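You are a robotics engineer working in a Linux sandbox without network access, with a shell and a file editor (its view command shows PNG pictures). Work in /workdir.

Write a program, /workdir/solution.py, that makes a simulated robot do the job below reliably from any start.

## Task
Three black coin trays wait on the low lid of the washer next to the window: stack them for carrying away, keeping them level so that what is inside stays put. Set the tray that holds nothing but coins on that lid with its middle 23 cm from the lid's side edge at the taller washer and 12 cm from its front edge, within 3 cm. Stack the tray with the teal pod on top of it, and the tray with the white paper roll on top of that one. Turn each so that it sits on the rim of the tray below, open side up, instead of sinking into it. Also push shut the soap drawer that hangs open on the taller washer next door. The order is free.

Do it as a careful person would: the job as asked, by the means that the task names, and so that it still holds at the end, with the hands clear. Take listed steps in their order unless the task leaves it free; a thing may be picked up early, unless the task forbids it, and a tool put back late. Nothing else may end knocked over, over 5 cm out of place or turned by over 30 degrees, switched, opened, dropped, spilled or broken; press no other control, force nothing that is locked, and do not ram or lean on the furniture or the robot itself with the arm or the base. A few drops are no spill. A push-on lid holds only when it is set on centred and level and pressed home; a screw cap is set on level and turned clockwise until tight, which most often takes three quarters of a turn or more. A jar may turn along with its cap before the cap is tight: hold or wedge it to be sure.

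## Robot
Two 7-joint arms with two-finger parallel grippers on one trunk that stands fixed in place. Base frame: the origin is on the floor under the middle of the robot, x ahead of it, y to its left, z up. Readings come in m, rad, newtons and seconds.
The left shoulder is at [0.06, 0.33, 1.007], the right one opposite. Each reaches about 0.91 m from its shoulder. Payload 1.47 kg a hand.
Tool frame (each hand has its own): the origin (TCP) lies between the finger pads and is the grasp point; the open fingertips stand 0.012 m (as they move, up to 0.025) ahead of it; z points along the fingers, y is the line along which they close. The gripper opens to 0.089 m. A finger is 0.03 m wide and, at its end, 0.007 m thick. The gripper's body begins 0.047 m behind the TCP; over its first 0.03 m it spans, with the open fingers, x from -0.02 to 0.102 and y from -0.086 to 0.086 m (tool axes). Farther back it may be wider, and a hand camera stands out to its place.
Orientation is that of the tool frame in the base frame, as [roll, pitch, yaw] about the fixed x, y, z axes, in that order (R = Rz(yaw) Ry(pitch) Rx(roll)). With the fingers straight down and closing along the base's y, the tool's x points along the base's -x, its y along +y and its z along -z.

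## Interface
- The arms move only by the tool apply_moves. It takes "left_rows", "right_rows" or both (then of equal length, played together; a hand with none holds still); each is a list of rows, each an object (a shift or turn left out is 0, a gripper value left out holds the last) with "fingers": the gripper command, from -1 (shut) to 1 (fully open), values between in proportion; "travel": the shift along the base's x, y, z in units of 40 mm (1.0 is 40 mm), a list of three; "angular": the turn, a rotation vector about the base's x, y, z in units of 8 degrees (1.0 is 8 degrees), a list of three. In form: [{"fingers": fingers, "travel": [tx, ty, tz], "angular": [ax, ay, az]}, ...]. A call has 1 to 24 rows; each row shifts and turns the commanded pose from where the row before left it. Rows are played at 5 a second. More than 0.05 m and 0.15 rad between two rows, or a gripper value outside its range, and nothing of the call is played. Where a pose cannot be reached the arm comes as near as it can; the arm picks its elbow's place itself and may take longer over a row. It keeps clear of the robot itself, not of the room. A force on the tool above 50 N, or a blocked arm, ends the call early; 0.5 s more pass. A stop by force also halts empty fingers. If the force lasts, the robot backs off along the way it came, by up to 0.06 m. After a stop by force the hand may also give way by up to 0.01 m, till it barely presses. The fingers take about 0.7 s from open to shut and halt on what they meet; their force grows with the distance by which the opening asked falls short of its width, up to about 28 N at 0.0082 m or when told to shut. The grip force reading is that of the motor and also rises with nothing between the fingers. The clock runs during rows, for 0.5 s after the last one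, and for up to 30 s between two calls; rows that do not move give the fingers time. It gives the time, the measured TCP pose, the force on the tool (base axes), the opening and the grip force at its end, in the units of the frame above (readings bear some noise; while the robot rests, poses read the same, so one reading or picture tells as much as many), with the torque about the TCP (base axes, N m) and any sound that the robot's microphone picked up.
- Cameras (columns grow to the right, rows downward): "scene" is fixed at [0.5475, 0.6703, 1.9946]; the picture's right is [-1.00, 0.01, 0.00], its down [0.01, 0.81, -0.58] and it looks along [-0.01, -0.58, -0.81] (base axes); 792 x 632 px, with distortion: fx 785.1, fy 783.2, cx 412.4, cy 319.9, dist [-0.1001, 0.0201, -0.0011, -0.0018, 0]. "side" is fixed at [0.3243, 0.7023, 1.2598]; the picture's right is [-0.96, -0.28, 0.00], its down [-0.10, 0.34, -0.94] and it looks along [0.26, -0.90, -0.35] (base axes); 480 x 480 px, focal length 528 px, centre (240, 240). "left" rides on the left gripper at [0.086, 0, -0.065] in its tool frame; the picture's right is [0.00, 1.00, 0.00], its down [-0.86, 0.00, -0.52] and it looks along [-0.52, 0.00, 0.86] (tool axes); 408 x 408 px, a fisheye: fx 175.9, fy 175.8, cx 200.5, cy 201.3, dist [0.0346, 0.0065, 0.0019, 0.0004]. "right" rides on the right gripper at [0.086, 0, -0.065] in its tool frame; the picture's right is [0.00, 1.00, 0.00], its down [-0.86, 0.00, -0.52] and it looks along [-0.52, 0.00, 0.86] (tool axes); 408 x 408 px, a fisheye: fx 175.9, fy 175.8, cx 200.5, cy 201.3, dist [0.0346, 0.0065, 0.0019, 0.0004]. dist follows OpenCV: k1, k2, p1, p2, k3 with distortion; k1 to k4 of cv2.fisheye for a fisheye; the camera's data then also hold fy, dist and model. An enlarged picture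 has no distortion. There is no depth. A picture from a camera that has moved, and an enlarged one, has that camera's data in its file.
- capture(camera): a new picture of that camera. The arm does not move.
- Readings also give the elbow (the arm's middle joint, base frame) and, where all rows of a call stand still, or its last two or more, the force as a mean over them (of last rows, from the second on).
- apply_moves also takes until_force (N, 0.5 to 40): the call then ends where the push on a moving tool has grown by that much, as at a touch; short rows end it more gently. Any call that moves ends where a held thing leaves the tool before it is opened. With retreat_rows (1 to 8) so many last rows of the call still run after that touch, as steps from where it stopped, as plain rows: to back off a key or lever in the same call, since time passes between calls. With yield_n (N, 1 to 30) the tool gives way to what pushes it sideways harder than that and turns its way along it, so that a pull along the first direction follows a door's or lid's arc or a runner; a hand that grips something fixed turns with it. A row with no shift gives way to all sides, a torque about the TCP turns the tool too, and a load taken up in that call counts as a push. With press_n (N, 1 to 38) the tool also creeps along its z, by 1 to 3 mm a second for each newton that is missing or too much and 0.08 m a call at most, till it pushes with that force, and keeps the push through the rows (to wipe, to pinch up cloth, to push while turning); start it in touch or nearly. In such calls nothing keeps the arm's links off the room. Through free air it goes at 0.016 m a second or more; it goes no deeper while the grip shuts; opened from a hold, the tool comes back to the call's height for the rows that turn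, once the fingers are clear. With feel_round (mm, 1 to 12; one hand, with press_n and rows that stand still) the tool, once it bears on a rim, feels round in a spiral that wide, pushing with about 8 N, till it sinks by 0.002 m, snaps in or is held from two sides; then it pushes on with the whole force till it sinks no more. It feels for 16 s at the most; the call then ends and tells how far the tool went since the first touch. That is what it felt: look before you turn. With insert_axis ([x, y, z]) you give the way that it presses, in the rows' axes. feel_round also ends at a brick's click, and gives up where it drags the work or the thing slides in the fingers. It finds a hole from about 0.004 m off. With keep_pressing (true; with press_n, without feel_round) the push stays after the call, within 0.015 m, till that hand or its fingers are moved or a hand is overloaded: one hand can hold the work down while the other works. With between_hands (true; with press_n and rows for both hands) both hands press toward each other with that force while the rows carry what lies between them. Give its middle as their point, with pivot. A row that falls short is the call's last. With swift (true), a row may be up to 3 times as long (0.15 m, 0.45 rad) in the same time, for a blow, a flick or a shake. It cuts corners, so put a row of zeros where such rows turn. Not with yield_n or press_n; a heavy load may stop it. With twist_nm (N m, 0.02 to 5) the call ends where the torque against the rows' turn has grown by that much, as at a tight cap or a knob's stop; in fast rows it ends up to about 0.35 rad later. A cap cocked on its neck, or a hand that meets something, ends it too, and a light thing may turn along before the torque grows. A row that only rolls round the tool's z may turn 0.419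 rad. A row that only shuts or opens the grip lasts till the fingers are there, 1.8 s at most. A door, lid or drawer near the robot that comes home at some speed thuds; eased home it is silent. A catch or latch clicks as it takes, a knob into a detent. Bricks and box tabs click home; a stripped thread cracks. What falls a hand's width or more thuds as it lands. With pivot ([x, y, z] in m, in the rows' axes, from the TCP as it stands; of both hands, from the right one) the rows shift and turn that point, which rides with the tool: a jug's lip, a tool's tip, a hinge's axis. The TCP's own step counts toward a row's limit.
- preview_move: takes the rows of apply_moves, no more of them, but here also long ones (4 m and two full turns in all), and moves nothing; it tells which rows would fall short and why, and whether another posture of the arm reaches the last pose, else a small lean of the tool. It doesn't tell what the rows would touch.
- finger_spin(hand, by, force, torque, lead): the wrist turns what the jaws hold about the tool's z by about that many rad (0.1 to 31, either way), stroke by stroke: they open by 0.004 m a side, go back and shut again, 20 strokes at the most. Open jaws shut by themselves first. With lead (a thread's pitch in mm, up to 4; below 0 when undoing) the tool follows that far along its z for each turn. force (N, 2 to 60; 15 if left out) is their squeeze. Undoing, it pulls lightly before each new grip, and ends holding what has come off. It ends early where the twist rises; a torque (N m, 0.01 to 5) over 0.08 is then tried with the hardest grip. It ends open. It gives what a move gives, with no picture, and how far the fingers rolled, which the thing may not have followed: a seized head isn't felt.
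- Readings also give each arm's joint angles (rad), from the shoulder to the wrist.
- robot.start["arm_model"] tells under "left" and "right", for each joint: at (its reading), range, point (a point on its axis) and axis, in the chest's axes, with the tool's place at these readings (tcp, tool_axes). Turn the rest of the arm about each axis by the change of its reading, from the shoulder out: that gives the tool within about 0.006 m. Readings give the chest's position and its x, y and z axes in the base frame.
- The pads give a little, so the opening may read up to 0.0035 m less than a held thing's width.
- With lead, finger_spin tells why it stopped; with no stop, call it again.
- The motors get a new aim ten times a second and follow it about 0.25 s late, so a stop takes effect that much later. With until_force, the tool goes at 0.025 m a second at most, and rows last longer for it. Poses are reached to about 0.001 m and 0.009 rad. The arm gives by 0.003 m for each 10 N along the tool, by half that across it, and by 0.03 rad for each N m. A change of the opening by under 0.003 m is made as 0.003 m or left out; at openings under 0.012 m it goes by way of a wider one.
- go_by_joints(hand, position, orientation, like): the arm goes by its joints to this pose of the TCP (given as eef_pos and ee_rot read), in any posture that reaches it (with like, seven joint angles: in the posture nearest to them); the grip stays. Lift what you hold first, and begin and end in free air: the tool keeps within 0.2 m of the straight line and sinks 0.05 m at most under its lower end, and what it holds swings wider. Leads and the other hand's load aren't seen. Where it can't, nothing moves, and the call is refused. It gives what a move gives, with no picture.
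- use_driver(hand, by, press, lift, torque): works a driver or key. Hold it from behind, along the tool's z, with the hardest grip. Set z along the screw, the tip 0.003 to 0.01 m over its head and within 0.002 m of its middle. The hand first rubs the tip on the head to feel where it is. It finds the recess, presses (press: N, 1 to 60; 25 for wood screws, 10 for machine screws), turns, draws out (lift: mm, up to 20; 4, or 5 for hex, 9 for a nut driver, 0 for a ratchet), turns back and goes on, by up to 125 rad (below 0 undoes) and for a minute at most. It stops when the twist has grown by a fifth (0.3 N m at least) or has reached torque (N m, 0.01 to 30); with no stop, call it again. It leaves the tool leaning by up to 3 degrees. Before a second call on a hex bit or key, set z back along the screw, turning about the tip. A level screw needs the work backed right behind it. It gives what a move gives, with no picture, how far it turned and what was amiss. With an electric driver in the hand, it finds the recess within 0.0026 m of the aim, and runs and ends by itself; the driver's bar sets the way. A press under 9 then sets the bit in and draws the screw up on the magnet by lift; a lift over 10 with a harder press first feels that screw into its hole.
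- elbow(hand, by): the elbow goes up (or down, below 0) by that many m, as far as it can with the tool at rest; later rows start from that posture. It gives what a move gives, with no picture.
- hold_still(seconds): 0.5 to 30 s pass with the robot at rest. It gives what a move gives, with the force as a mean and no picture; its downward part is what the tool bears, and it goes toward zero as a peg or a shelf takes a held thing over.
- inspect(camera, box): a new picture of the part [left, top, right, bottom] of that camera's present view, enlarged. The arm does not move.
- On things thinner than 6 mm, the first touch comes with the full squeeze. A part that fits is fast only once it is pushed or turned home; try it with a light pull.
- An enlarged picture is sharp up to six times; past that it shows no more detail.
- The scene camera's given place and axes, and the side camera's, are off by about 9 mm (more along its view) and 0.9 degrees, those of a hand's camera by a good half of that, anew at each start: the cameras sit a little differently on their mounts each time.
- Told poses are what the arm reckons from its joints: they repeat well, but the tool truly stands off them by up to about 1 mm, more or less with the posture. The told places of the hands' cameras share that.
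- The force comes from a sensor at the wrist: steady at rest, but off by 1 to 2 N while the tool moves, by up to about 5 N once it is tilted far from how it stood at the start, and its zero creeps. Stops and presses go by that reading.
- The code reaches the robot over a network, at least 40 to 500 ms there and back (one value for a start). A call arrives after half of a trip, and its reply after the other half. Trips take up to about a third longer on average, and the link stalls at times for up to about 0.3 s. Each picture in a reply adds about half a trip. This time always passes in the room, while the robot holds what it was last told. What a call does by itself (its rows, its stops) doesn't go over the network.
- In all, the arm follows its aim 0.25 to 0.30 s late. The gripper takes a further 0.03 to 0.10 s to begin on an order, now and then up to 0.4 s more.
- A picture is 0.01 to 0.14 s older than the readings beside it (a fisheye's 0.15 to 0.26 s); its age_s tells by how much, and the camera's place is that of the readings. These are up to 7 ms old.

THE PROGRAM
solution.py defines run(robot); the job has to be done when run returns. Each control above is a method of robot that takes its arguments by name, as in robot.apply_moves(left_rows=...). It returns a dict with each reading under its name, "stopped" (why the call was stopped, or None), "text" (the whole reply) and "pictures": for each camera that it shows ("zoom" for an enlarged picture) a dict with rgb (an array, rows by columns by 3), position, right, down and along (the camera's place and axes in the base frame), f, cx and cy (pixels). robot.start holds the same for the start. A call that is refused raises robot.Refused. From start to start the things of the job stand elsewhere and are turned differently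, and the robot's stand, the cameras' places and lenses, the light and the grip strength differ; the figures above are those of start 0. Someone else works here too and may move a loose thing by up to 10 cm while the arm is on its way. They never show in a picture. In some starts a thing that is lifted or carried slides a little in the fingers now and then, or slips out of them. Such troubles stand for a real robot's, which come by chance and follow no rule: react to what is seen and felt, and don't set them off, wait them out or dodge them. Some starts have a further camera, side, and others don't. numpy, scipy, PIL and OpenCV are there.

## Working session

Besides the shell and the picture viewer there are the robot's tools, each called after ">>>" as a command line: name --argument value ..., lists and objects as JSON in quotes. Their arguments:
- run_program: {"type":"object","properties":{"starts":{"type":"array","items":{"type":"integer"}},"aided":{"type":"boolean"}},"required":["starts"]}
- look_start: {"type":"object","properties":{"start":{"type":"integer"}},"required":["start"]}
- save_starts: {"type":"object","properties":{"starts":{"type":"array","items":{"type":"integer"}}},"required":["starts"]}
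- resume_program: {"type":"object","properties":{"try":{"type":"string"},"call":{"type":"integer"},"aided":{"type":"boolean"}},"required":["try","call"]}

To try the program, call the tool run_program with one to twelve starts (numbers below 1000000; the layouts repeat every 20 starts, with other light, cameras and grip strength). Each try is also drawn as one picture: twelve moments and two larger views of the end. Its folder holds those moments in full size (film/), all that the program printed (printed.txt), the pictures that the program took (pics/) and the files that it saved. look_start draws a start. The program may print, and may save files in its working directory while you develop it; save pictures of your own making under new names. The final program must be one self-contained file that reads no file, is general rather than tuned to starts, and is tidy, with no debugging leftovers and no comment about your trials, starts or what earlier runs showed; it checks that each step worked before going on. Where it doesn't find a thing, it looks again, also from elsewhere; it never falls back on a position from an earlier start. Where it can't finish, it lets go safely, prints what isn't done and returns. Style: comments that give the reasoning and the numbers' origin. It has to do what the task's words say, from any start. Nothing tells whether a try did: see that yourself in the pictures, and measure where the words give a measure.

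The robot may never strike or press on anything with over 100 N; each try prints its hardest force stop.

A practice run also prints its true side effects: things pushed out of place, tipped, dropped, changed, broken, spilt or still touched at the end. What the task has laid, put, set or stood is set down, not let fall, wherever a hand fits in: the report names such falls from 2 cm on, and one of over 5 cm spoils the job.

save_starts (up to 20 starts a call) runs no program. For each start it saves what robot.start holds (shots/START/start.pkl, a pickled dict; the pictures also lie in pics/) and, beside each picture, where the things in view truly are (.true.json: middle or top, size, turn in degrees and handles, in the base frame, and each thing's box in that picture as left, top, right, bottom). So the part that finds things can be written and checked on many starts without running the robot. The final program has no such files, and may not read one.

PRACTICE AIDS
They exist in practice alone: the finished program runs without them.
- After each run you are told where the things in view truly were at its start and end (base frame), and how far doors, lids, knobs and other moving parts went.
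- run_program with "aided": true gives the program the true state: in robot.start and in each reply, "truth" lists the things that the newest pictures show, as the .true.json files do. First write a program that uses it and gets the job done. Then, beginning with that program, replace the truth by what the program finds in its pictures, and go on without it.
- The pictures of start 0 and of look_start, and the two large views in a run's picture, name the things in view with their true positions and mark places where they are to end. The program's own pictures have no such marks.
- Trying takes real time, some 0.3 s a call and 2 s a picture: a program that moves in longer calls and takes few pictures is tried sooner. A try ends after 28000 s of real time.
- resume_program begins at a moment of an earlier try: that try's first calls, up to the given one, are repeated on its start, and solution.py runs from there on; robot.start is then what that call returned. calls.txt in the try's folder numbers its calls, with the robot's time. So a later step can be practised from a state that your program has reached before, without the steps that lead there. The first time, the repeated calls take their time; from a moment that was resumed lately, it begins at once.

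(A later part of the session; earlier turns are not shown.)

```bash
cd /workdir && cat dev/p_see.py
```

```text
# ---------------------------------------------------------------------------
# Seeing
# ---------------------------------------------------------------------------
SEEN = 0.65  # support: a true pose gets 0.8 or more, a false one seldom over 0.5


class View:
    """One picture and its camera. mount is the correction of the camera's told
    place; all views of one hand camera share it."""

    def __init__(self, picture, mount=None):
        red, green, blue = picture["rgb"].astype(np.float32).transpose(2, 0, 1)
        self.grey = (red + green + blue) / 3
        # Teal is poor in red with as much green as blue; the window has more blue.
        self.teal = (green - red - np.abs(blue - green)) / (green + 25)
        self.told = Frame(picture["position"],
                          np.array([picture["right"], picture["down"], picture["along"]]).T)
        self.mount = np.zeros(6) if mount is None else mount
        self.focal = np.array([picture["f"], picture.get("fy", picture["f"])])
        self.centre = np.array([picture["cx"], picture["cy"]])
        self.model, self.dist = picture.get("model"), picture.get("dist")
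        self.hidden = np.zeros(self.grey.shape, np.uint8)
        if self.model == "fisheye":  # its image circle fills the picture's width
            size = self.grey.shape[0]
            self.hidden[:] = 1
            cv2.circle(self.hidden, (size // 2, size // 2), size // 2 - 12, 0, -1)

    @property
    def camera(self):
        return self.told.nudged(self.mount)

    def project(self, points):
        """Pixels of base-frame points; those far off the axis land outside the picture."""
        q = self.camera.into(points)
        off_axis = np.hypot(q[..., 0], q[..., 1]) + 1e-12
        angle = np.arctan2(off_axis, q[..., 2])
        if self.model == "fisheye":
            radius = angle * np.polyval([*self.dist[::-1], 1], np.minimum(angle, 1.6) ** 2)
        else:
            radius = np.tan(np.minimum(angle, 1.4))
        if self.model == "radial":  # the tangential terms are under a pixel or two
            k1, k2, _, _, k3 = self.dist
            radius = radius * np.polyval([k3, k2, k1, 1], np.minimum(radius, 1.3) ** 2)
        return q[..., :2] * (radius / off_axis)[..., None] * self.focal + self.centre

    def mask(self, shapes, grow):
        """The hidden pixels plus the outlines of these convex shapes, grown by pixels."""
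        mask = np.zeros_like(self.hidden)
        for points in shapes:
            cv2.fillConvexPoly(mask, cv2.convexHull(np.int32(np.round(self.project(points)))), 1)
        return cv2.dilate(mask, np.ones((2 * grow + 1,) * 2, np.uint8)) | self.hidden

    @staticmethod
    def at(image, pixels, order=1, outside=np.nan):
        return map_coordinates(image, [pixels[..., 1], pixels[..., 0]], order=order, cval=outside)

    def values(self, image, points):
        """An image's values at base-frame points; NaN where the view doesn't show them."""
        pixels = self.project(points)
        return np.where(self.at(self.hidden, pixels, 0, 1), np.nan, self.at(image, pixels))

    def darkness(self):
        """1 for tray black, 0 for lid grey; the light metal fills over a quarter of a view."""
        lid = np.percentile(self.grey[self.hidden == 0], 75)
        return np.clip((0.55 - self.grey / lid) / 0.3, 0, 1)


def rounded_outline(half, radius, z):
    """A rectangle with round corners, counter-clockwise."""
    points = []
    for k, corner in enumerate([(1, 1), (-1, 1), (-1, -1), (1, -1)]):
        for a in np.linspace(k, k + 1, 4) * np.pi / 2:
            points.append([*(np.multiply(corner, half - radius)
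                             + radius * np.array([np.cos(a), np.sin(a)])), z])
    return np.array(points)


def along_outline(corners, step):
    """Points about every step along a closed outline, and its direction there."""
    closed = np.vstack([corners, corners[:1]])
    run = np.r_[0, np.cumsum(np.linalg.norm(np.diff(closed, axis=0), axis=1))]
    s = np.arange(step / 2, run[-1], step)
    side = np.searchsorted(run, s) - 1
    direction = (closed[side + 1] - closed[side]) / (run[side + 1] - run[side])[:, None]
    return closed[side] + direction * (s - run[side])[:, None], direction


def on_panel(y, z):
    """Washer-frame points on the low washer's console, which leans back by 8.5 degrees."""
    y, z = np.broadcast_arrays(y, z)
    return np.stack([LID_DEPTH + 0.149 * (z - LID_Z), y, z], -1)


class Outline:
    """A thing of known shape whose pose is fitted to its edges in pictures.
    give says how far it may be off, along and about its own axes."""

    ON_THE_FLAT = np.array([0.03, 0.03, 0, 0, 0, 0.3])
    IN_THE_HAND = np.array([0.01, 0.01, 0.02, 0.05, 0.05, 0.05])  # it mostly slides down

    def __init__(self, pose, give=ON_THE_FLAT):
        self.pose, self.give = pose, give

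    def edges(self, view, reach, blocked):
        """Looks for the outline within reach pixels of where it should be. Gives for
        each point of it that the view can show: the point and the outline's direction
        (own frame), the pixel where the edge is (NaN if none), its outward normal and its
        contrast."""
        points, direction = self.outline(view)
        pixel = view.project(self.pose.out(points))
        ahead = view.project(self.pose.out(points + 1e-4 * direction)) - pixel
        normal = ahead[:, ::-1] * [1, -1] / (np.linalg.norm(ahead, axis=1)[:, None] + 1e-12)
        normal *= np.sign(((pixel - view.project(self.pose.out(self.MIDDLE))) * normal).sum(1))[:, None]
        shown = view.at(blocked, pixel + 2 * normal, 0, 1) == 0
        points, direction, pixel, normal = (a[shown] for a in (points, direction, pixel, normal))

        s = np.arange(-reach - 1.5, reach + 1.6, 0.25)
        line = pixel[:, None] + s[:, None] * normal[:, None]
        profile = np.where(view.at(blocked, line + 2 * normal[:, None], 0, 1), np.nan,
                           view.at(self.image(view), line))
        s = s[6:-6]  # an edge is about 3 pixels wide
        rise = np.nan_to_num(self.contrast(profile[:, :-12], profile[:, 12:]))
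        peak = rise.argmax(1)
        weight = np.clip(rise - 0.6 * rise.max(1)[:, None], 0, None) * (abs(s - s[peak, None]) < 2)
        offset = (weight * s).sum(1) / (weight.sum(1) + 1e-9)
        offset[(rise.max(1) <= 0) | (peak == 0) | (peak == len(s) - 1)] = np.nan
        return points, direction, pixel + offset[:, None] * normal, normal, rise.max(1)

    def support(self, views, others):
        """How well the pictures confirm the pose, from 0 to 1; 0 also if they show too little.
        Of two opposite sides one may be lost in shadow, so the better one counts; of the two
        directions, the worse."""
        marks = []
        for view in views:
            points, direction, found, *_ = self.edges(view, 7, view.mask(others, 2))
            placed = self.pose.out(points)
            # A pixel for the blur, and 2.5 mm for glints on the rim and shadow at the foot.
            slack = 1 + 0.0025 * view.focal[0] / np.linalg.norm(placed - view.camera.p, axis=1)
            marks.append((np.linalg.norm(found - view.project(placed), axis=1) < slack,
                          np.abs(direction).argmax(1), points > self.MIDDLE))
        hit, along, beyond = map(np.concatenate, zip(*marks))
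        shares = []
        for axis, across in itertools.permutations(self.AXES):
            sides = [hit[(along == axis) & (beyond[:, across] == side)] for side in (False, True)]
            shares.append([side.mean() for side in sides if len(side) >= 8])
        return min((max(pair) for pair in shares if pair), default=0)


class TrayOutline(Outline):
    """A tray's black silhouette against the light lid."""

    # The body as its silhouette shows it: just inside the bevelled rim, and narrower at the foot.
    BODY = np.vstack([rounded_outline(TRAY_HALF - 0.0005, 0.011, TRAY_H + 0.001),
                      rounded_outline(TRAY_HALF - 0.0032, 0.006, 0.0)])
    MIDDLE, AXES = BODY.mean(0), (0, 1)

    def outline(self, view):
        eye = self.pose.into(view.camera.p)
        rays, ahead = self.BODY - eye, self.MIDDLE - eye
        across = np.linalg.svd(ahead[None])[2][1:]
        hull = ConvexHull(rays @ across.T / (rays @ ahead)[:, None]).vertices
        return along_outline(self.BODY[hull], 0.003)

    @staticmethod
    def image(view):
        return view.grey

    @staticmethod
    def contrast(inside, outside):
        return (outside - inside) * ((inside < 0.7 * outside) & (outside - inside > 15))


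class PanelOutline(Outline):
    """The teal field of the low washer's console; its pose is the washer frame."""

    FIELD = on_panel([-0.040, -0.390, -0.390, -0.214, -0.194, -0.040],
                     [0.944, 0.944, 1.052, 1.052, 1.040, 1.040])
    MIDDLE, AXES = FIELD.mean(0), (1, 2)

    def outline(self, view):
        return along_outline(self.FIELD, 0.006)

    @staticmethod
    def image(view):
        return view.teal

    @staticmethod
    def contrast(inside, outside):
        return (inside - outside) * (inside - outside > 0.08)


def bodies(poses):
    return [pose.out(TrayOutline.BODY) for pose in poses]


def bodies_under(pose):
    """The trays that one at this height would stand on, crosswise."""
    return bodies(pose @ Frame.level(-UP * TRAY_H * k, k * 90 * DEG)
                  for k in range(1, level_of(pose) + 1))


def fit(views, thing, others, reaches, calibrate=False):
    """Moves a thing onto its edges in the views, from coarse to fine, and gives its support.
    others are shapes in the way. With calibrate, the views' shared mount correction is fitted
    too: seen with several headings, its error shifts the thing each time another way."""
    # The hand cameras are told to be off by about 5 mm, more along the view, and 0.5 degrees.
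    give = np.r_[thing.give, np.array([0.004, 0.004, 0.010, 0.007, 0.007, 0.007]) * calibrate]
    free, first_pose, first_mount = give > 0, thing.pose, views[0].mount.copy()

    def place(x):
        d = np.zeros(len(give))
        d[free] = x * give[free]
        thing.pose, views[0].mount[:] = first_pose.nudged(d[:6]), first_mount + d[6:]

    def misfit(x, marks, scale):
        place(x)
        terms = [x]
        for view, (points, _, found, normal, contrast) in zip(views, marks):
            off = np.nan_to_num(((view.project(thing.pose.out(points)) - found) * normal).sum(1))
            # Faint edges lie in shadow, which displaces them; Cauchy's loss mutes stray ones.
            weight = (contrast / contrast.max(initial=0.01)) ** 2
            terms.append(weight * np.sign(off) * np.sqrt(np.log1p((off / scale) ** 2)))
        return np.concatenate(terms)

    x = np.zeros(free.sum())
    for reach in reaches:
        marks = [thing.edges(view, reach, view.mask(others, 2)) for view in views]
        x = least_squares(misfit, x, args=(marks, reach / 4), method="lm", ftol=1e-4).x
        place(x)
    return thing.support(views, others)


def match(maps, pattern, step, yaws):
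    """Scores a pattern at every cell of a grid and every yaw. The pattern's rows are
    (x, y, index of a map, weight)."""
    pad = int(np.hypot(pattern[:, 0], pattern[:, 1]).max() / step) + 2
    padded = [np.pad(m.astype(np.float32), pad) for m in maps]
    nx, ny = maps[0].shape
    scores = np.zeros((len(yaws), nx, ny), np.float32)
    for score, yaw in zip(scores, yaws):
        turned = pattern[:, :2] @ Frame.level([0, 0, 0], yaw).R[:2, :2].T
        for (i, j), (k, weight) in zip(np.int32(np.round(turned / step)) + pad, pattern[:, 2:]):
            score += weight * padded[int(k)][i:i + nx, j:j + ny]
    return scores


def grid(xs, ys, z):
    return np.stack(np.broadcast_arrays(xs[:, None], ys[None, :], z), -1)


def rough_washer(views):
    """The washer frame to a centimetre or two, or None: the placement at which the two
    washers' panels fall on teal and the cream and grey around them don't."""
    ys = np.linspace(-0.06, -0.37, 8)
    teal = on_panel(ys[:, None], [0.96, 0.99, 1.025]).reshape(-1, 3)
    around = np.vstack([on_panel(ys[:, None], [0.92, 1.07]).reshape(-1, 3),
                        on_panel(np.array([-0.015, -0.42])[:, None], [0.96, 0.99, 1.025]).reshape(-1, 3)])
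    weights = np.tile(np.r_[np.full(len(teal), 1 / len(teal)), np.full(len(around), -1 / len(around))], 2)
    points = np.vstack([teal, around])
    points = np.vstack([points, points + [-0.29, 0.55, -0.037]])  # the taller washer's panel
    heights, level = np.unique(points[:, 2].round(3), return_inverse=True)

    step, yaws = 0.01, np.arange(-90, 91, 2.5) * DEG  # anywhere in reach, facing the robot
    xs, ys = np.arange(-0.3, 1.4, step), np.arange(-1.4, 1.4, step)
    images = [cv2.GaussianBlur(np.clip((view.teal - 0.08) / 0.12, 0, 1), (0, 0), 1) for view in views]
    maps = [sum(np.nan_to_num(view.values(image, grid(xs, ys, z))) for view, image in zip(views, images))
            for z in heights]
    scores = match(maps, np.c_[points[:, :2], level, weights], step, yaws)
    k, i, j = np.unravel_index(scores.argmax(), scores.shape)
    # One whole panel in one view scores about 0.7; only several agreeing views fix a place.
    return Frame.level([xs[i], ys[j], 0], yaws[k]) if scores.max() > 1.4 else None


def rough_trays(views, washer, z):
    """Likely places, best first, of trays that stand at height z. In the plane of its rim
    a tray is a ring that is dark in every view and has light around it in some view."""
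    step, yaws = 0.003, np.arange(-90, 90, 5) * DEG
    xs, ys = np.arange(-0.06, LID_DEPTH + 0.04, step), np.arange(-LID_WIDTH - 0.06, 0.06, step)
    plane = washer.out(grid(xs, ys, z + TRAY_H))
    dark = np.ma.masked_invalid([view.values(view.darkness(), plane) for view in views])
    pattern = []
    for index, (grow, sign) in enumerate([(-0.006, 1), (0.008, -1)]):
        ring = along_outline(rounded_outline(TRAY_HALF + grow, 0.011 + grow, 0), 0.008)[0]
        pattern += [[x, y, index, sign / len(ring)] for x, y, _ in ring]
    scores = match([dark.mean(0).filled(0), dark.min(0).filled(0.5)], np.array(pattern), step, yaws)
    scores[:, (xs < 0) | (xs > LID_DEPTH)] = 0
    scores[:, :, (ys < -LID_WIDTH) | (ys > 0)] = 0
    found = []
    while scores.max() > 0.4 and len(found) < 5:
        k, i, j = np.unravel_index(scores.argmax(), scores.shape)
        found.append(washer @ Frame.level([xs[i], ys[j], z], yaws[k]))
        scores[:, np.hypot(xs[:, None] - xs[i], ys - ys[j]) < 0.06] = 0
    return found


def tops_seen(views, guesses):
    """The guesses that the views confirm best, fitted, as far as they and the trays under
    them make up the three. Trays side by side have their middles over 7 cm apart."""
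    rated, tops = [], []
    for guess in guesses:
        tray = TrayOutline(guess)
        rated.append((fit(views, tray, bodies_under(guess), (9, 5, 3)), tray.pose))
    for support, pose in sorted(rated, key=lambda pair: -pair[0]):
        if (support > SEEN and all(flat_distance(pose, top) > 0.07 for top in tops)
                and sum(level_of(top) + 1 for top in [pose, *tops]) <= len(ORDER)):
            tops.append(pose)
    return tops


def contents_seen(views, pose):
    """How much a tray looks like each kind. The roll's top is the one bright patch at rim
    height on which the views agree; the pod shows as teal from at least one of them."""
    xs, ys = np.linspace(-0.052, 0.052, 27), np.linspace(-0.028, 0.028, 15)
    top, low = pose.out(grid(xs, ys, 0.061)), pose.out(grid(xs, ys, 0.025))
    dark = np.ma.masked_invalid([view.values(view.darkness(), top) for view in views])
    roll = (dark.max(0).filled(1) < 0.05).mean() / 0.35  # the disc covers 35 % of the grid
    pod = max((view.values(view.teal, low) > 0.15).mean() for view in views) / 0.15
    return {"roll": min(roll, 1), "pod": min(pod, 1), "coins": 1 - min(max(roll, pod), 1)}


def stray_black(view, washer, shapes):
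    """The area of the lid (square metres) that looks tray black outside these shapes."""
    step = 0.01
    pixels = view.project(washer.out(grid(np.arange(0.02, LID_DEPTH - 0.02, step),
                                          np.arange(0.03 - LID_WIDTH, -0.02, step), LID_Z)))
    black = view.at(view.darkness(), pixels) > 0.95
    return (black & (view.at(view.mask(shapes, 8), pixels, 0, 1) == 0)).sum() * step ** 2
```

```bash
cd /workdir && cat dev/p_plan.py
```

```text
# ---------------------------------------------------------------------------
# Planning
# ---------------------------------------------------------------------------
Grip = namedtuple("Grip", "tool opening width cost")  # tool: its pose in the tray's frame
Move = namedtuple("Move", "name arm grip start goal height cost")  # height: of the carried floor

MARGIN = 0.008  # kept free all round; things are located to about 3 mm
# How high a tray is carried. Over the bare lid, low: if it slips, it hardly falls. Over
# another tray, by the length of finger that it could slide down, so that it can't catch.
LIFT_OVER_LID, LIFT_OVER_TRAY = 0.018, 0.035


class Room:
    """The washer frame and the trays' poses by name."""

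    def __init__(self, washer, trays):
        self.washer, self.trays = washer, trays

    def without(self, name):
        return Room(self.washer, {n: pose for n, pose in self.trays.items() if n != name})

    def having(self, name, pose):
        return Room(self.washer, {**self.trays, name: pose})

    def gaps(self, poses, points):
        """For each pose, how far its points stay from everything in the room."""
        points = np.array([pose.out(points) for pose in poses])
        local = self.washer.into(points)
        # The furniture's shapes are known less well than the trays'.
        gaps = [box_distance(local, box) - 0.004 for box in FURNITURE]
        for name, pose in self.trays.items():
            gaps += [box_distance(pose.into(points), box) for box in (TRAY_BOX, CONTENTS[name])]
        return np.min(gaps, axis=(0, 2))

    def bodies(self):
        return bodies(self.trays.values())

    def beneath(self, name):
        """The trays that this one stands on."""
        pose = self.trays[name]
        return [n for n, other in self.trays.items()
                if level_of(other) < level_of(pose) and flat_distance(other, pose) < 0.07]

    def uncovered(self):
        covered = [n for name in self.trays for n in self.beneath(name)]
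        return [name for name in self.trays if name not in covered]

    def goals(self, name):
        """Where a tray belongs, as (pose, cost). Turned alike, trays nest; crosswise, each
        rests on both long walls of the one below. The lowest may stand at any angle."""
        level = ORDER.index(name)
        if level == 0:
            return [(self.washer @ Frame.level(GOAL, yaw * DEG), abs(yaw) / 45)
                    for yaw in (0, -20, 20, -45, 45, 90)]
        return [(self.trays[ORDER[level - 1]] @ Frame.level(UP * TRAY_H, 90 * DEG), 0)]

    def unstacked(self):
        """The trays from the lowest misplaced one on. The limits are about half of the task's
        3 cm and of the 22 mm by which a tray overhangs the wall that carries it."""
        for level, name in enumerate(ORDER):
            pose, goal = self.trays[name], self.goals(name)[0][0]
            if (level_of(pose) != level or flat_distance(pose, goal) > (0.012 if level else 0.018)
                    or level and abs(wrap(pose.yaw - goal.yaw, np.pi)) > 20 * DEG):
                return ORDER[level:]
        return ()


def sweep(*corners):
    """Poses about every 15 mm and 6 degrees along straight moves through the corners."""
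    poses = [corners[0]]
    for a, b in zip(corners, corners[1:]):
        far, angle = Arm.apart(a, b)
        poses += Arm.between(a, b, np.linspace(0, 1, int(max(far / 0.015, angle / 0.1)) + 2)[1:])
    return poses


def at_height(pose, z):
    return pose.shifted(UP * (z - pose.p[2]))


def hover(tool):
    """Over a grip, with the fingertips above the rim and the whole tray in the camera's view."""
    return tool.shifted(0.06 * UP + 0.02 * np.cross(tool.R[:, 1], UP))


@functools.cache
def hand_points(opening):
    fingers, rest = hand_parts(opening)
    return np.vstack(fingers + rest)


@functools.cache
def grips(name):
    """Ways to hold a tray, each as deep as rim and contents allow. Astride it hangs level by
    itself. Pinching a wall takes less room, but the farther that wall is from the middle, the
    more the weight twists the grip. A greater lean reaches farther and holds less deep."""
    x, y = TRAY_HALF - TRAY_WALL / 2
    kinds = [((0, 0), yaw, FULL_OPEN, 2 * TRAY_HALF[1], 0) for yaw in (0, 180)]
    for side, yaw in itertools.product((1, -1), (0, 180)):
        kinds += [((0, side * y), yaw, 0.026, TRAY_WALL, 1),
                  ((side * x, 0), yaw + 90, 0.026, TRAY_WALL, 5)]
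    found = []
    for (spot, yaw, opening, width, cost), lean in itertools.product(kinds, (25, 35, 45)):
        parts = [hand_parts(opening), hand_parts(width)]
        fingers, rest = (np.vstack(parts[0][k] + parts[1][k]) for k in (0, 1))
        for depth in np.arange(0.018, -0.005, -0.002):
            tool = tool_pose([*spot, TRAY_H - depth], yaw * DEG, lean * DEG)
            if (box_distance(tool.out(np.vstack([fingers, rest])), CONTENTS[name]).min() > 0.003
                    and box_distance(tool.out(rest), TRAY_BOX).min() > 0.003):
                found.append(Grip(tool, opening, width, cost + (lean - 25) / 40 + 100 * (0.018 - depth)))
                break
    return found


def direct_moves(room, arms, name, goals):
    """The ways, cheapest first, to lift a tray and carry it straight to one of the goals."""
    start, rest = room.trays[name], room.without(name)
    body, options = box_points(*TRAY_BOX), []
    for (place, cost), half_turn in itertools.product(goals, (0, np.pi)):
        goal = Frame.level(place.p, place.yaw + half_turn)
        cost += abs(wrap(goal.yaw - start.yaw)) / 4
        if rest.gaps([goal.shifted(UP * LIFT_OVER_LID)], body)[0] > MARGIN:
            # Changing hands takes time, so the first arm is preferred.
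            options += [(cost + grip.cost + 2 * k, arm, grip, goal)
                        for k, arm in enumerate(arms) for grip in grips(name)]
    # A tray that starts close to a neighbour need only come no closer.
    body_margin = min(MARGIN, rest.gaps([start.shifted(UP * LIFT_OVER_LID)], body)[0] - 0.001)
    for cost, arm, grip, goal in sorted(options, key=lambda option: option[0]):
        ends = [start @ grip.tool, goal @ grip.tool]
        if not all(arm.reaches(tool) and arm.reaches(hover(tool)) for tool in ends):
            continue
        if min(rest.gaps(sweep(hover(tool), tool), hand_points(grip.opening)).min()
               for tool in ends) < MARGIN:
            continue
        for level in range(max(level_of(start), level_of(goal)), len(ORDER)):
            height = LID_Z + level * TRAY_H + (LIFT_OVER_TRAY if level else LIFT_OVER_LID)
            across = sweep(at_height(start, height), at_height(goal, height))
            tools = [pose @ grip.tool for pose in across]
            if (all(map(arm.reaches, tools)) and rest.gaps(across, body).min() > body_margin
                    and rest.gaps(tools, hand_points(grip.width)).min() > MARGIN):
                yield Move(name, arm, grip, start, goal, height, cost)
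                break


def outlook(room, arms, names):
    """The cost of stacking these trays by one move each; 10 for each that is left."""
    move = names and next(direct_moves(room, arms, names[0], room.goals(names[0])), None)
    if not move:
        return 10 * len(names)
    return move.cost + outlook(room.having(move.name, move.goal), arms, names[1:])


def useful_moves(room, arms):
    """Moves that bring the stack on, best first: the next tray straight to its place, else
    one that sets a tray aside so as to uncover it, make way for it or bring it into reach."""
    name, *later = room.unstacked()
    if name in room.uncovered():
        moves = []
        for goal in room.goals(name):
            ahead = outlook(room.having(name, goal[0]), arms, later)
            moves += [move._replace(cost=move.cost + ahead) for move in
                      itertools.islice(direct_moves(room, arms, name, [goal]), 3)]
        yield from sorted(moves, key=lambda move: move.cost)

    spots = [room.washer @ Frame.level([x, y, LID_Z], yaw * DEG) for x in (0.10, 0.15)
             for y in np.arange(-0.10, -0.61, -0.05) for yaw in (0, 45, 90, -45)
             if np.hypot(x - GOAL[0], y - GOAL[1]) > 0.12]
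    loose = [n for n in room.uncovered() if n in (name, *later)]
    for other in sorted(loose, key=lambda n: -level_of(room.trays[n])):
        for spot in sorted(spots, key=lambda spot: np.dot(Arm.apart(spot, room.trays[other]), [1, 0.1])):
            after = room.having(other, spot)
            # Room for a finger on each side, to take it up again.
            if room.without(other).gaps([spot.shifted(UP * 0.04)], box_points(*TRAY_BOX))[0] < 0.03:
                continue
            move = next(direct_moves(room, arms, other, [(spot, 0)]), None)
            if move and (room.beneath(other)
                         or next(direct_moves(after, arms, name, after.goals(name)), None)):
                yield move


def route(room, arm, goal):
    """The corners of a free way for the empty hand: straight, or drawn back in front of the
    washers and above a full stack. None if there is none."""
    def drawn_back(pose):
        x, y, _ = room.washer.into(pose.p)
        return Frame(room.washer.out([min(x, -0.06), min(y, -0.12), 1.15]), pose.R)

    start, points = arm.pose, hand_points(round(arm.opening, 3))
    # Fast moves get a wide berth, but no wider than their ends have.
    berth = min(0.025, *room.gaps([start, goal], points)) - 0.003
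    for via in ([], [drawn_back(goal)], [drawn_back(start)], [drawn_back(start), drawn_back(goal)]):
        if all(map(arm.reaches, via)) and room.gaps(sweep(start, *via, goal), points).min() > berth:
            return via + [goal]
    return None
```

```bash
cd /workdir && cat dev/p_task.py; cat dev/rec.py; cat dev/build.sh
```

```text
# ---------------------------------------------------------------------------
# The job
# ---------------------------------------------------------------------------
class Surprise(Exception):
    """A step did not go as planned; the trays have to be looked at again."""


class Job:
    # Beside the trunk, higher than the taller washer and out of the other arm's way.
    PARK = {"right": tool_pose([0.32, -0.35, 1.2], 0, 0), "left": tool_pose([0.30, 0.60, 1.2], 0.6, 0)}
    # Where along the lid each hand looks from, and with which headings.
    LOOKOUTS = {"right": (-0.13, -0.30, -0.47), "left": (-0.13, -0.22, -0.31)}
    HEADINGS = (35 * DEG, 0, -35 * DEG)

    def __init__(self, robot):
        self.robot, self.room = robot, None
        self.arms = [Arm(robot, name) for name in HANDS]
        self.arm = self.arms[0]  # the one at work; the other is parked
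        self.mounts = {name: np.zeros(6) for name in HANDS}
        self.calibrated = set()
        self.picked = None  # the tool's pose where it closed on the tray that it holds

    # -- getting about --------------------------------------------------------
    def get_ready(self):
        """Parks the hands with their cameras to the front. Half a turn can be made either
        way round; it is begun the way that unwinds the last joint."""
        for self.arm in self.arms[::-1]:
            arm = self.arm
            if Arm.apart(arm.pose, self.PARK[arm.name])[1] > 100 * DEG:
                wound = arm.reading[arm.name + "_joint angles"][6] * arm.last_joint_sense
                self.go(arm.pose.nudged([0, 0, 0, 0, 0, -np.sign(wound) * 90 * DEG]))
            self.park()

    def go(self, pose):
        """A straight move through free air."""
        stopped = self.arm.move(pose)
        if stopped:
            raise CannotFinish("the arm was stopped: " + stopped)

    def travel(self, goal):
        corners = route(self.room, self.arm, goal) if self.room else [goal]
        if corners is None:
            raise CannotFinish("there is no free way for the hand")
        for corner in corners:
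            self.go(corner)

    def park(self):
        self.travel(self.PARK[self.arm.name])

    def change_to(self, arm):
        if arm is not self.arm:
            self.park()
            self.arm = arm

    # -- looking --------------------------------------------------------------
    def look(self):
        name = self.arm.name
        view = View(self.robot.capture(camera=name)["pictures"][name], self.mounts[name])
        fingers, rest = hand_parts(self.arm.opening)
        view.hidden = view.mask([self.arm.pose.out(part) for part in fingers + rest[:3]], 4)
        return view

    def look_around(self):
        self.park()
        views = [View(self.robot.capture(camera="scene")["pictures"]["scene"])]
        for heading in (-60, -35, -10, 15, 40):
            self.go(tool_pose(self.PARK[self.arm.name].p, heading * DEG, 55 * DEG))
            views.append(self.look())
        return views

    def look_over_lid(self, shift=0.0):
        """Pictures of the lid from up to three places, each as far forward as the arm gets."""
        stops = list(zip(self.LOOKOUTS[self.arm.name], self.HEADINGS))
        if self.room.washer.into(self.arm.pose.p)[1] < stops[1][0]:
            stops.reverse()
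        views = []
        for y, heading in stops:
            poses = [self.room.washer @ tool_pose([x, y + shift, 1.14], heading, lean * DEG)
                     for x, lean in ((-0.02, 30), (-0.06, 38), (-0.11, 45))]
            pose = next(filter(self.arm.reaches, poses), None)
            if pose:
                self.travel(pose)
                views.append(self.look())
        return views

    def find_washer(self):
        """Finds the washer roughly, then exactly from close by; gives those close views."""
        views = [View(picture) for picture in self.robot.start["pictures"].values()]
        for again in (False, True):
            washer = rough_washer(self.look_around() if again else views)
            if washer:
                self.room = Room(washer, {})
                views = self.look_over_lid()
                if self.calibrate(views):
                    return views
                self.room = None
        raise CannotFinish("the washer was not found")

    def calibrate(self, views):
        """Fits the washer frame, and this hand camera's mount with it, to the console's panel."""
        if self.arm.name not in self.calibrated and len(views) > 1:
            panel = PanelOutline(self.room.washer)
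            if fit(views, panel, self.room.bodies(), (14, 8, 4, 2), calibrate=True) > SEEN:
                self.room.washer = panel.pose
                self.calibrated.add(self.arm.name)
            else:
                self.mounts[self.arm.name][:] = 0
        return self.arm.name in self.calibrated

    def find_trays(self, views):
        """Finds the trays that are open to view from above and tells them by their contents.
        Covered ones have stayed under their top. True if that accounts for all three."""
        room = self.room
        guesses = [room.trays[name] for name in room.uncovered()]
        for level in range(len(ORDER)):
            guesses += rough_trays(views, room.washer, LID_Z + level * TRAY_H)
        tops = tops_seen(views, guesses)
        looks = [contents_seen(views, top) for top in tops]
        names = max(itertools.permutations(ORDER, len(tops)),
                    key=lambda names: sum(look[name] for look, name in zip(looks, names)))
        trays = {}
        for name, now, look in zip(names, tops, looks):
            trays[name], was = now, room.trays.get(name, now)
            if look[name] < 0.4:
                return False
            if name in room.trays and level_of(now) == level_of(was):
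                shift = Frame.level(now.p, was.yaw + wrap(now.yaw - was.yaw, np.pi)) @ was.inverse()
                trays.update({n: shift @ room.trays[n] for n in room.beneath(name) if n not in names})
        if len(trays) == len(ORDER) == sum(level_of(top) + 1 for top in tops):
            room.trays = trays
            return True
        return False

    def survey(self):
        """Locates all trays anew; if one is missing, again from other places."""
        for shift in (0, -0.07, 0.05):
            views = self.look_over_lid(shift)
            if views and self.calibrate(views) and self.find_trays(views):
                return
        raise CannotFinish("the three trays are not all to be seen standing upright")

    def confirm(self, name, within):
        """Refines a tray's pose in a new picture; it must be within that distance of the old."""
        tray = TrayOutline(self.room.trays[name])
        support = fit([self.look()], tray, self.room.without(name).bodies(), (14, 7, 3))
        if support < SEEN or flat_distance(tray.pose, self.room.trays[name]) > within:
            raise Surprise(f"the {name} tray is not where it should be")
        self.room.trays[name] = tray.pose

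    # -- the trays ------------------------------------------------------------
    def stack_trays(self):
        for _ in range(12):  # three moves do it; the rest is for slips and repairs
            try:
                while self.room.unstacked() and self.make_a_move():
                    pass
            except Surprise as surprise:
                print(f"Looking again: {surprise}.")
            self.survey()
            if not self.room.unstacked():
                return
        raise CannotFinish("too many moves went wrong")

    def make_a_move(self):
        """Makes the best move that the arm's own preview allows. True if the stack grew."""
        to_do = len(self.room.unstacked())
        for move in useful_moves(self.room, self.arms):
            self.change_to(move.arm)
            if move.arm.name not in self.calibrated:
                return False
            way_in = route(self.room, move.arm, hover(move.start @ move.grip.tool))
            carry = [move.start, at_height(move.start, move.height),
                     at_height(move.goal, move.height), move.goal]
            if way_in and move.arm.would_reach(way_in + [pose @ move.grip.tool for pose in carry]):
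                break
        else:
            raise CannotFinish(f"the {self.room.unstacked()[0]} tray can't be brought to its place")

        move.arm.set_fingers(move.grip.opening)
        for corner in way_in:
            self.go(corner)
        self.confirm(move.name, 0.010)
        try:
            self.grasp(move)
            self.set_down(move, self.carry(move))
        finally:
            self.let_go(move)
        self.go(hover(move.goal @ move.grip.tool))
        self.confirm(move.name, 0.015)
        return len(self.room.unstacked()) < to_do

    def grasp(self, move):
        tool = self.room.trays[move.name] @ move.grip.tool
        self.go(tool.shifted(UP * 0.045))
        # 6 N is well over the sensor's 2 N of error in motion.
        if self.arm.move(tool, step=0.01, until_force=6):
            raise Surprise(f"the fingers met something on the way to the {move.name} tray")
        self.confirm(move.name, 0.005)
        self.picked = self.arm.pose
        self.arm.set_fingers(0)
        if not self.arm.holds(move.grip.width):
            raise Surprise(f"the fingers did not close on the {move.name} tray")

    def carry(self, move):
        """Lifts the tray and brings it over its goal; gives its pose in the tool frame."""
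        arm, name, taken = self.arm, move.name, move.grip.tool.inverse()
        lifted = self.picked.shifted(UP * (move.height - move.start.p[2]))
        view, held = self.check_hold(move, arm.move(lifted, step=0.015), taken)
        slid, swung = Arm.apart(held, taken)
        if slid > 0.010 or swung > 10 * DEG:  # a third of the finger's hold is gone
            raise Surprise(f"the {name} tray slid in the fingers")
        # Shadows make up to 15 square centimetres; a whole tray covers 90.
        if stray_black(view, self.room.washer, self.room.having(name, arm.pose @ held).bodies()) > 0.003:
            raise Surprise("another tray has been moved")
        # Aiming the tray, not the tool, levels it and makes up for any slide.
        over = at_height(move.goal, move.height) @ held.inverse()
        return self.check_hold(move, arm.move(over, step=0.02, turn=0.1), held)[1]

    def check_hold(self, move, stopped, expected):
        """Gives a new view and the held tray's pose in the tool frame."""
        if stopped or not self.arm.holds(move.grip.width):
            raise Surprise(f"the {move.name} tray slipped out of the fingers")
        view, tray = self.look(), TrayOutline(self.arm.pose @ expected, Outline.IN_THE_HAND)
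        if fit([view], tray, self.room.without(move.name).bodies(), (30, 15, 7, 3)) < SEEN:
            raise Surprise(f"the {move.name} tray does not hang as it was taken")
        return view, self.arm.pose.inverse() @ tray.pose

    def set_down(self, move, held):
        """Lowers the tray till it is felt to stand, and opens only if that is at the right height."""
        arm = self.arm
        arm.move(move.goal.shifted(UP * 0.010) @ held.inverse(), step=0.01, until_force=6)
        touched = arm.feel(-UP * 0.017, 0.001, 3)  # 3 N: a tray's weight and a little
        if not (touched and arm.holds(move.grip.width)
                and abs((arm.pose @ held).p[2] - move.goal.p[2]) < 0.006):
            raise Surprise(f"the {move.name} tray did not touch down where it should")
        arm.set_fingers(move.grip.opening)
        self.picked, self.room.trays[move.name] = None, move.goal

    def let_go(self, move):
        """Takes the hand up out of the way. A tray that is still held goes back where it was
        taken; anything else that the fingers have caught is lowered where it is."""
        arm, picked, self.picked = self.arm, self.picked, None
        if picked:
            arm.set_fingers(0)  # after a slip they are still closing
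            if arm.holds(move.grip.width) and flat_distance(arm.pose, picked) > 0.005:
                z = picked.p[2] + move.height - move.start.p[2] + 0.01
                arm.move(at_height(arm.pose, z), step=0.015)
                arm.move(at_height(picked, z), step=0.02, turn=0.1)
            if arm.opening > 0.001:
                arm.feel(UP * (picked.p[2] - arm.pose.p[2] - 0.005), 0.002, 3)
                arm.set_fingers(arm.opening + 0.013)
        self.go(arm.pose.shifted(UP * 0.05))

    # -- the drawer -----------------------------------------------------------
    def shut_drawer(self):
        """Pushes on the drawer's ledge with the closed fingertips. The hand is turned 45 degrees
        and leans as much, which keeps its camera off the taller washer's keys."""
        self.change_to(self.arms[0])
        arm, washer = self.arm, self.room.washer
        inward = washer.R[:, 0]

        def pose(x, y=0.06, z=0.814):
            return washer @ tool_pose([x, y, z], 45 * DEG, 45 * DEG)

        def short_of_home():
            return DRAWER_HOME - washer.into(arm.pose.p)[0]

        arm.set_fingers(0)
        above, ready = pose(-0.21, -0.05, 1.0), pose(-0.21)  # clear of it even when fully drawn
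        self.travel(above)
        if not arm.would_reach([ready, pose(DRAWER_HOME)]):
            raise CannotFinish("the drawer is out of reach")
        self.go(ready)
        slack, shut = arm.force @ inward, False
        for _ in range(2):
            arm.feel(inward * (short_of_home() - 0.008), 0.004, 20)
            # The catch takes up to 35 N; add to the push in small steps till it clicks.
            clicked, push = False, 0
            while not clicked and push < 36 and short_of_home() > -0.008:
                arm.feel(inward * 0.004, 0.001, 40 - push)
                clicked, push = "click" in arm.reading["text"], max(slack - arm.force @ inward, 0)
            # Let go and touch it again: it must have stayed in.
            self.go(pose(DRAWER_HOME - 0.025))
            touched = arm.feel(inward * 0.033, 0.001, 3)
            shut = (clicked or push >= 36) and touched and abs(short_of_home()) < 0.007
            self.go(ready)
            if shut:
                break
        self.go(above)
        arm.set_fingers(FULL_OPEN)
        if not shut:
            raise CannotFinish("the drawer did not latch")


def run(robot):
    job = Job(robot)
    left_to_do = {"shutting the soap drawer": job.shut_drawer, "stacking the trays": job.stack_trays}
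    try:
        job.get_ready()
        if not job.find_trays(job.find_washer()):
            job.survey()
        for step, do in list(left_to_do.items()):
            try:
                do()
                del left_to_do[step]
            except CannotFinish as reason:
                print(f"Gave up {step}: {reason}.")
        job.park()
    except (CannotFinish, robot.Refused) as reason:
        print(f"Stopped: {reason}.")
    print("Not done: " + " and ".join(left_to_do) if left_to_do else "Done.")


# ======================= development recorder =======================
import pickle, traceback, sys
_LOG = open("log.txt", "w")
def log(*a): print(*a, file=_LOG, flush=True)
_T = {}
def _true(name):
    t = _T.get(f"washer {ORDER.index(name) + 1} coin tray")
    return t and Frame.level(np.array(t["centre"]) - [0, 0, 0.028], np.radians(t["yaw"] + 90))
def _err(a, name):
    b = _true(name)
    if b is None: return "-"
    return f"{name} err {(b.into(a.p) * 1000).round(1)} {np.degrees(wrap(a.yaw - b.yaw, np.pi)):.1f} tilt {np.degrees(a.tilt):.1f}/{_T[f'washer {ORDER.index(name) + 1} coin tray']['tilt']}"
class _Rec:
    def __init__(s, robot): s.r, s.start, s.Refused, s.n, s.job, s.k = robot, robot.start, robot.Refused, 0, None, 0; s.note(robot.start)
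    def note(s, r):
        for t in r.get("truth", []): _T[t["name"]] = t
    def apply_moves(s, **k):
        r = s.r.apply_moves(**k); s.note(r); s.k += 1
        h = "left" if "left_rows" in k else "right"
        W = s.job.room.washer if s.job.room else Frame.level([0, 0, 0], 0)
        extra = [l for l in r["text"].split("\n") if any(w in l for w in ("reach", "heard", "short"))]
        log(f"  #{s.k} t{r['time']:.0f} {h[0]} n{len(k[h + '_rows'])} f{k.get('until_force', '')} W{W.into(r[h + '_eef_pos']).round(4)} F{r[h + '_wrist_force']} w{r[h + '_gripper_width']}", (r["stopped"] or "")[:70], extra or "")
        return r
    def preview_move(s, **k):
        r = s.r.preview_move(**k); s.k += 1; log("  preview", r["text"][:200].replace("\n", " ")); return r
    def capture(s, **k):
        r = s.r.capture(**k); s.note(r); s.n += 1; s.k += 1
        who = sys._getframe(2).f_code.co_name; who = sys._getframe(4).f_code.co_name if who == 'confirm' else who
        j = s.job
        d = dict(r); d.update(state={a: b for a, b in j.arm.reading.items() if a != "pictures"}, hand=j.arm.name, mount=j.mounts[j.arm.name].copy(), T=dict(_T),
                 room=j.room and ((j.room.washer.p, j.room.washer.R), {n: (p.p, p.R) for n, p in j.room.trays.items()}))
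        pickle.dump(d, open(f"{s.n:02d}_{who}.pkl", "wb")); log(f"  PIC {s.n:02d}_{who}")
        return r
def _wrap(cls, name, after):
    f = getattr(cls, name)
    def g(self, *a, **k):
        try: out = f(self, *a, **k)
        except Exception as e: log("!!", name, repr(e), _sup()); raise
        after(self, out, *a); return out
    setattr(cls, name, g)
def _werr(j):
    lid = _T.get("washer 4 lid")
    if not lid: return ""
    W = Frame.level([0, 0, 0], np.radians(lid["yaw"] + 90)); W.p = np.array([*lid["top"][:2], 0]) + W.R @ [-0.14, 0.3405, 0]
    return f"Werr {(W.into(j.room.washer.out([0.12, -0.23, 0])) * 1000 - [120, -230, 0]).round(1)} {np.degrees(j.room.washer.yaw - W.yaw):.1f}"
_fit = fit
_S = []
def fit(views, thing, *a, **k):
    o = _fit(views, thing, *a, **k); _S.append(round(float(o), 2)); return o
def _sup():
    o = f"sup {_S[:]}"; _S.clear(); return o
_sb = stray_black
def stray_black(*a):
    o = _sb(*a); log("STRAY", round(o * 1e4)); return o
_wrap(Job, "calibrate", lambda j, o, *a: _S and log("washer", o, _sup(), _werr(j), (j.mounts[j.arm.name] * 1000).round(1)))
_wrap(Job, "find_trays", lambda j, o, *a: log("TRAYS", o, _sup(), [_err(p, n) for n, p in j.room.trays.items()], [(j.room.washer.into(p.p).round(3).tolist(), round(np.degrees(wrap(p.yaw - j.room.washer.yaw, np.pi)))) for p in j.room.trays.values()]))
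_wrap(Job, "confirm", lambda j, o, n, *a: log("STANDS", _sup(), _err(j.room.trays[n], n)))
_wrap(Job, "check_hold", lambda j, o, m, s, e: log("HELD", _sup(), _err(j.arm.pose @ o[1], m.name), np.round(Arm.apart(o[1], e), 4)))
_g = Job.grasp
def _grasp(j, m):
    g = m.grip; log(f"MOVE {m.name} {m.arm.name} {(g.tool.p * 1000).round()} h{np.degrees(np.arctan2(g.tool.R[0, 1], -g.tool.R[1, 1])):.0f} l{np.degrees(np.arccos(-g.tool.R[2, 2])):.0f} -> {j.room.washer.into(m.goal.p).round(3)} {np.degrees(wrap(m.goal.yaw - j.room.washer.yaw)):.0f} cost {m.cost:.1f}")
    return _g(j, m)
Job.grasp = _grasp
_wrap(Job, "make_a_move", lambda *a: None)
_wrap(Job, "shut_drawer", lambda *a: log("DRAWER ok"))
_init = Job.__init__
def _ji(j, robot): robot.job = j; _init(j, robot)
Job.__init__ = _ji
_run = run
def run(robot):
    try: _run(_Rec(robot))
    except Exception: log(traceback.format_exc()); print(traceback.format_exc()[-600:])
#!/bin/sh
cd /workdir/dev; cat p_geom.py p_arm.py p_see.py p_plan.py p_task.py > ../solution.py
[ "$1" = dev ] && cat rec.py >> ../solution.py
python -c "import ast;ast.parse(open('/workdir/solution.py').read())"; wc -l ../solution.py
```

```bash
cd /workdir && ls runs | tail -12; for d in runs/010*; do echo $d; done; ls runs/010* | head -30; grep -h -E "STRAY|!!" -r runs/010* --include=log.txt | sort | uniq -c
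```

```text
009_start109
009_start110
009_start112
009_start117
010_start101
010_start107
010_start111
010_start113
010_start114
010_start115
010_start116
010_start118
runs/010_start101
runs/010_start107
runs/010_start111
runs/010_start113
runs/010_start114
runs/010_start115
runs/010_start116
runs/010_start118
runs/010_start101:
01_look_over_lid.pkl
02_look_over_lid.pkl
03_look_over_lid.pkl
04_make_a_move.pkl
05_grasp.pkl
06_check_hold.pkl
07_check_hold.pkl
08_make_a_move.pkl
09_make_a_move.pkl
10_grasp.pkl
11_check_hold.pkl
12_check_hold.pkl
13_make_a_move.pkl
14_make_a_move.pkl
15_grasp.pkl
16_check_hold.pkl
17_check_hold.pkl
18_make_a_move.pkl
19_look_over_lid.pkl
20_look_over_lid.pkl
21_look_over_lid.pkl
calls.txt
film
film.png
log.txt
pics
printed.txt
solution.py

     24 STRAY 0
```

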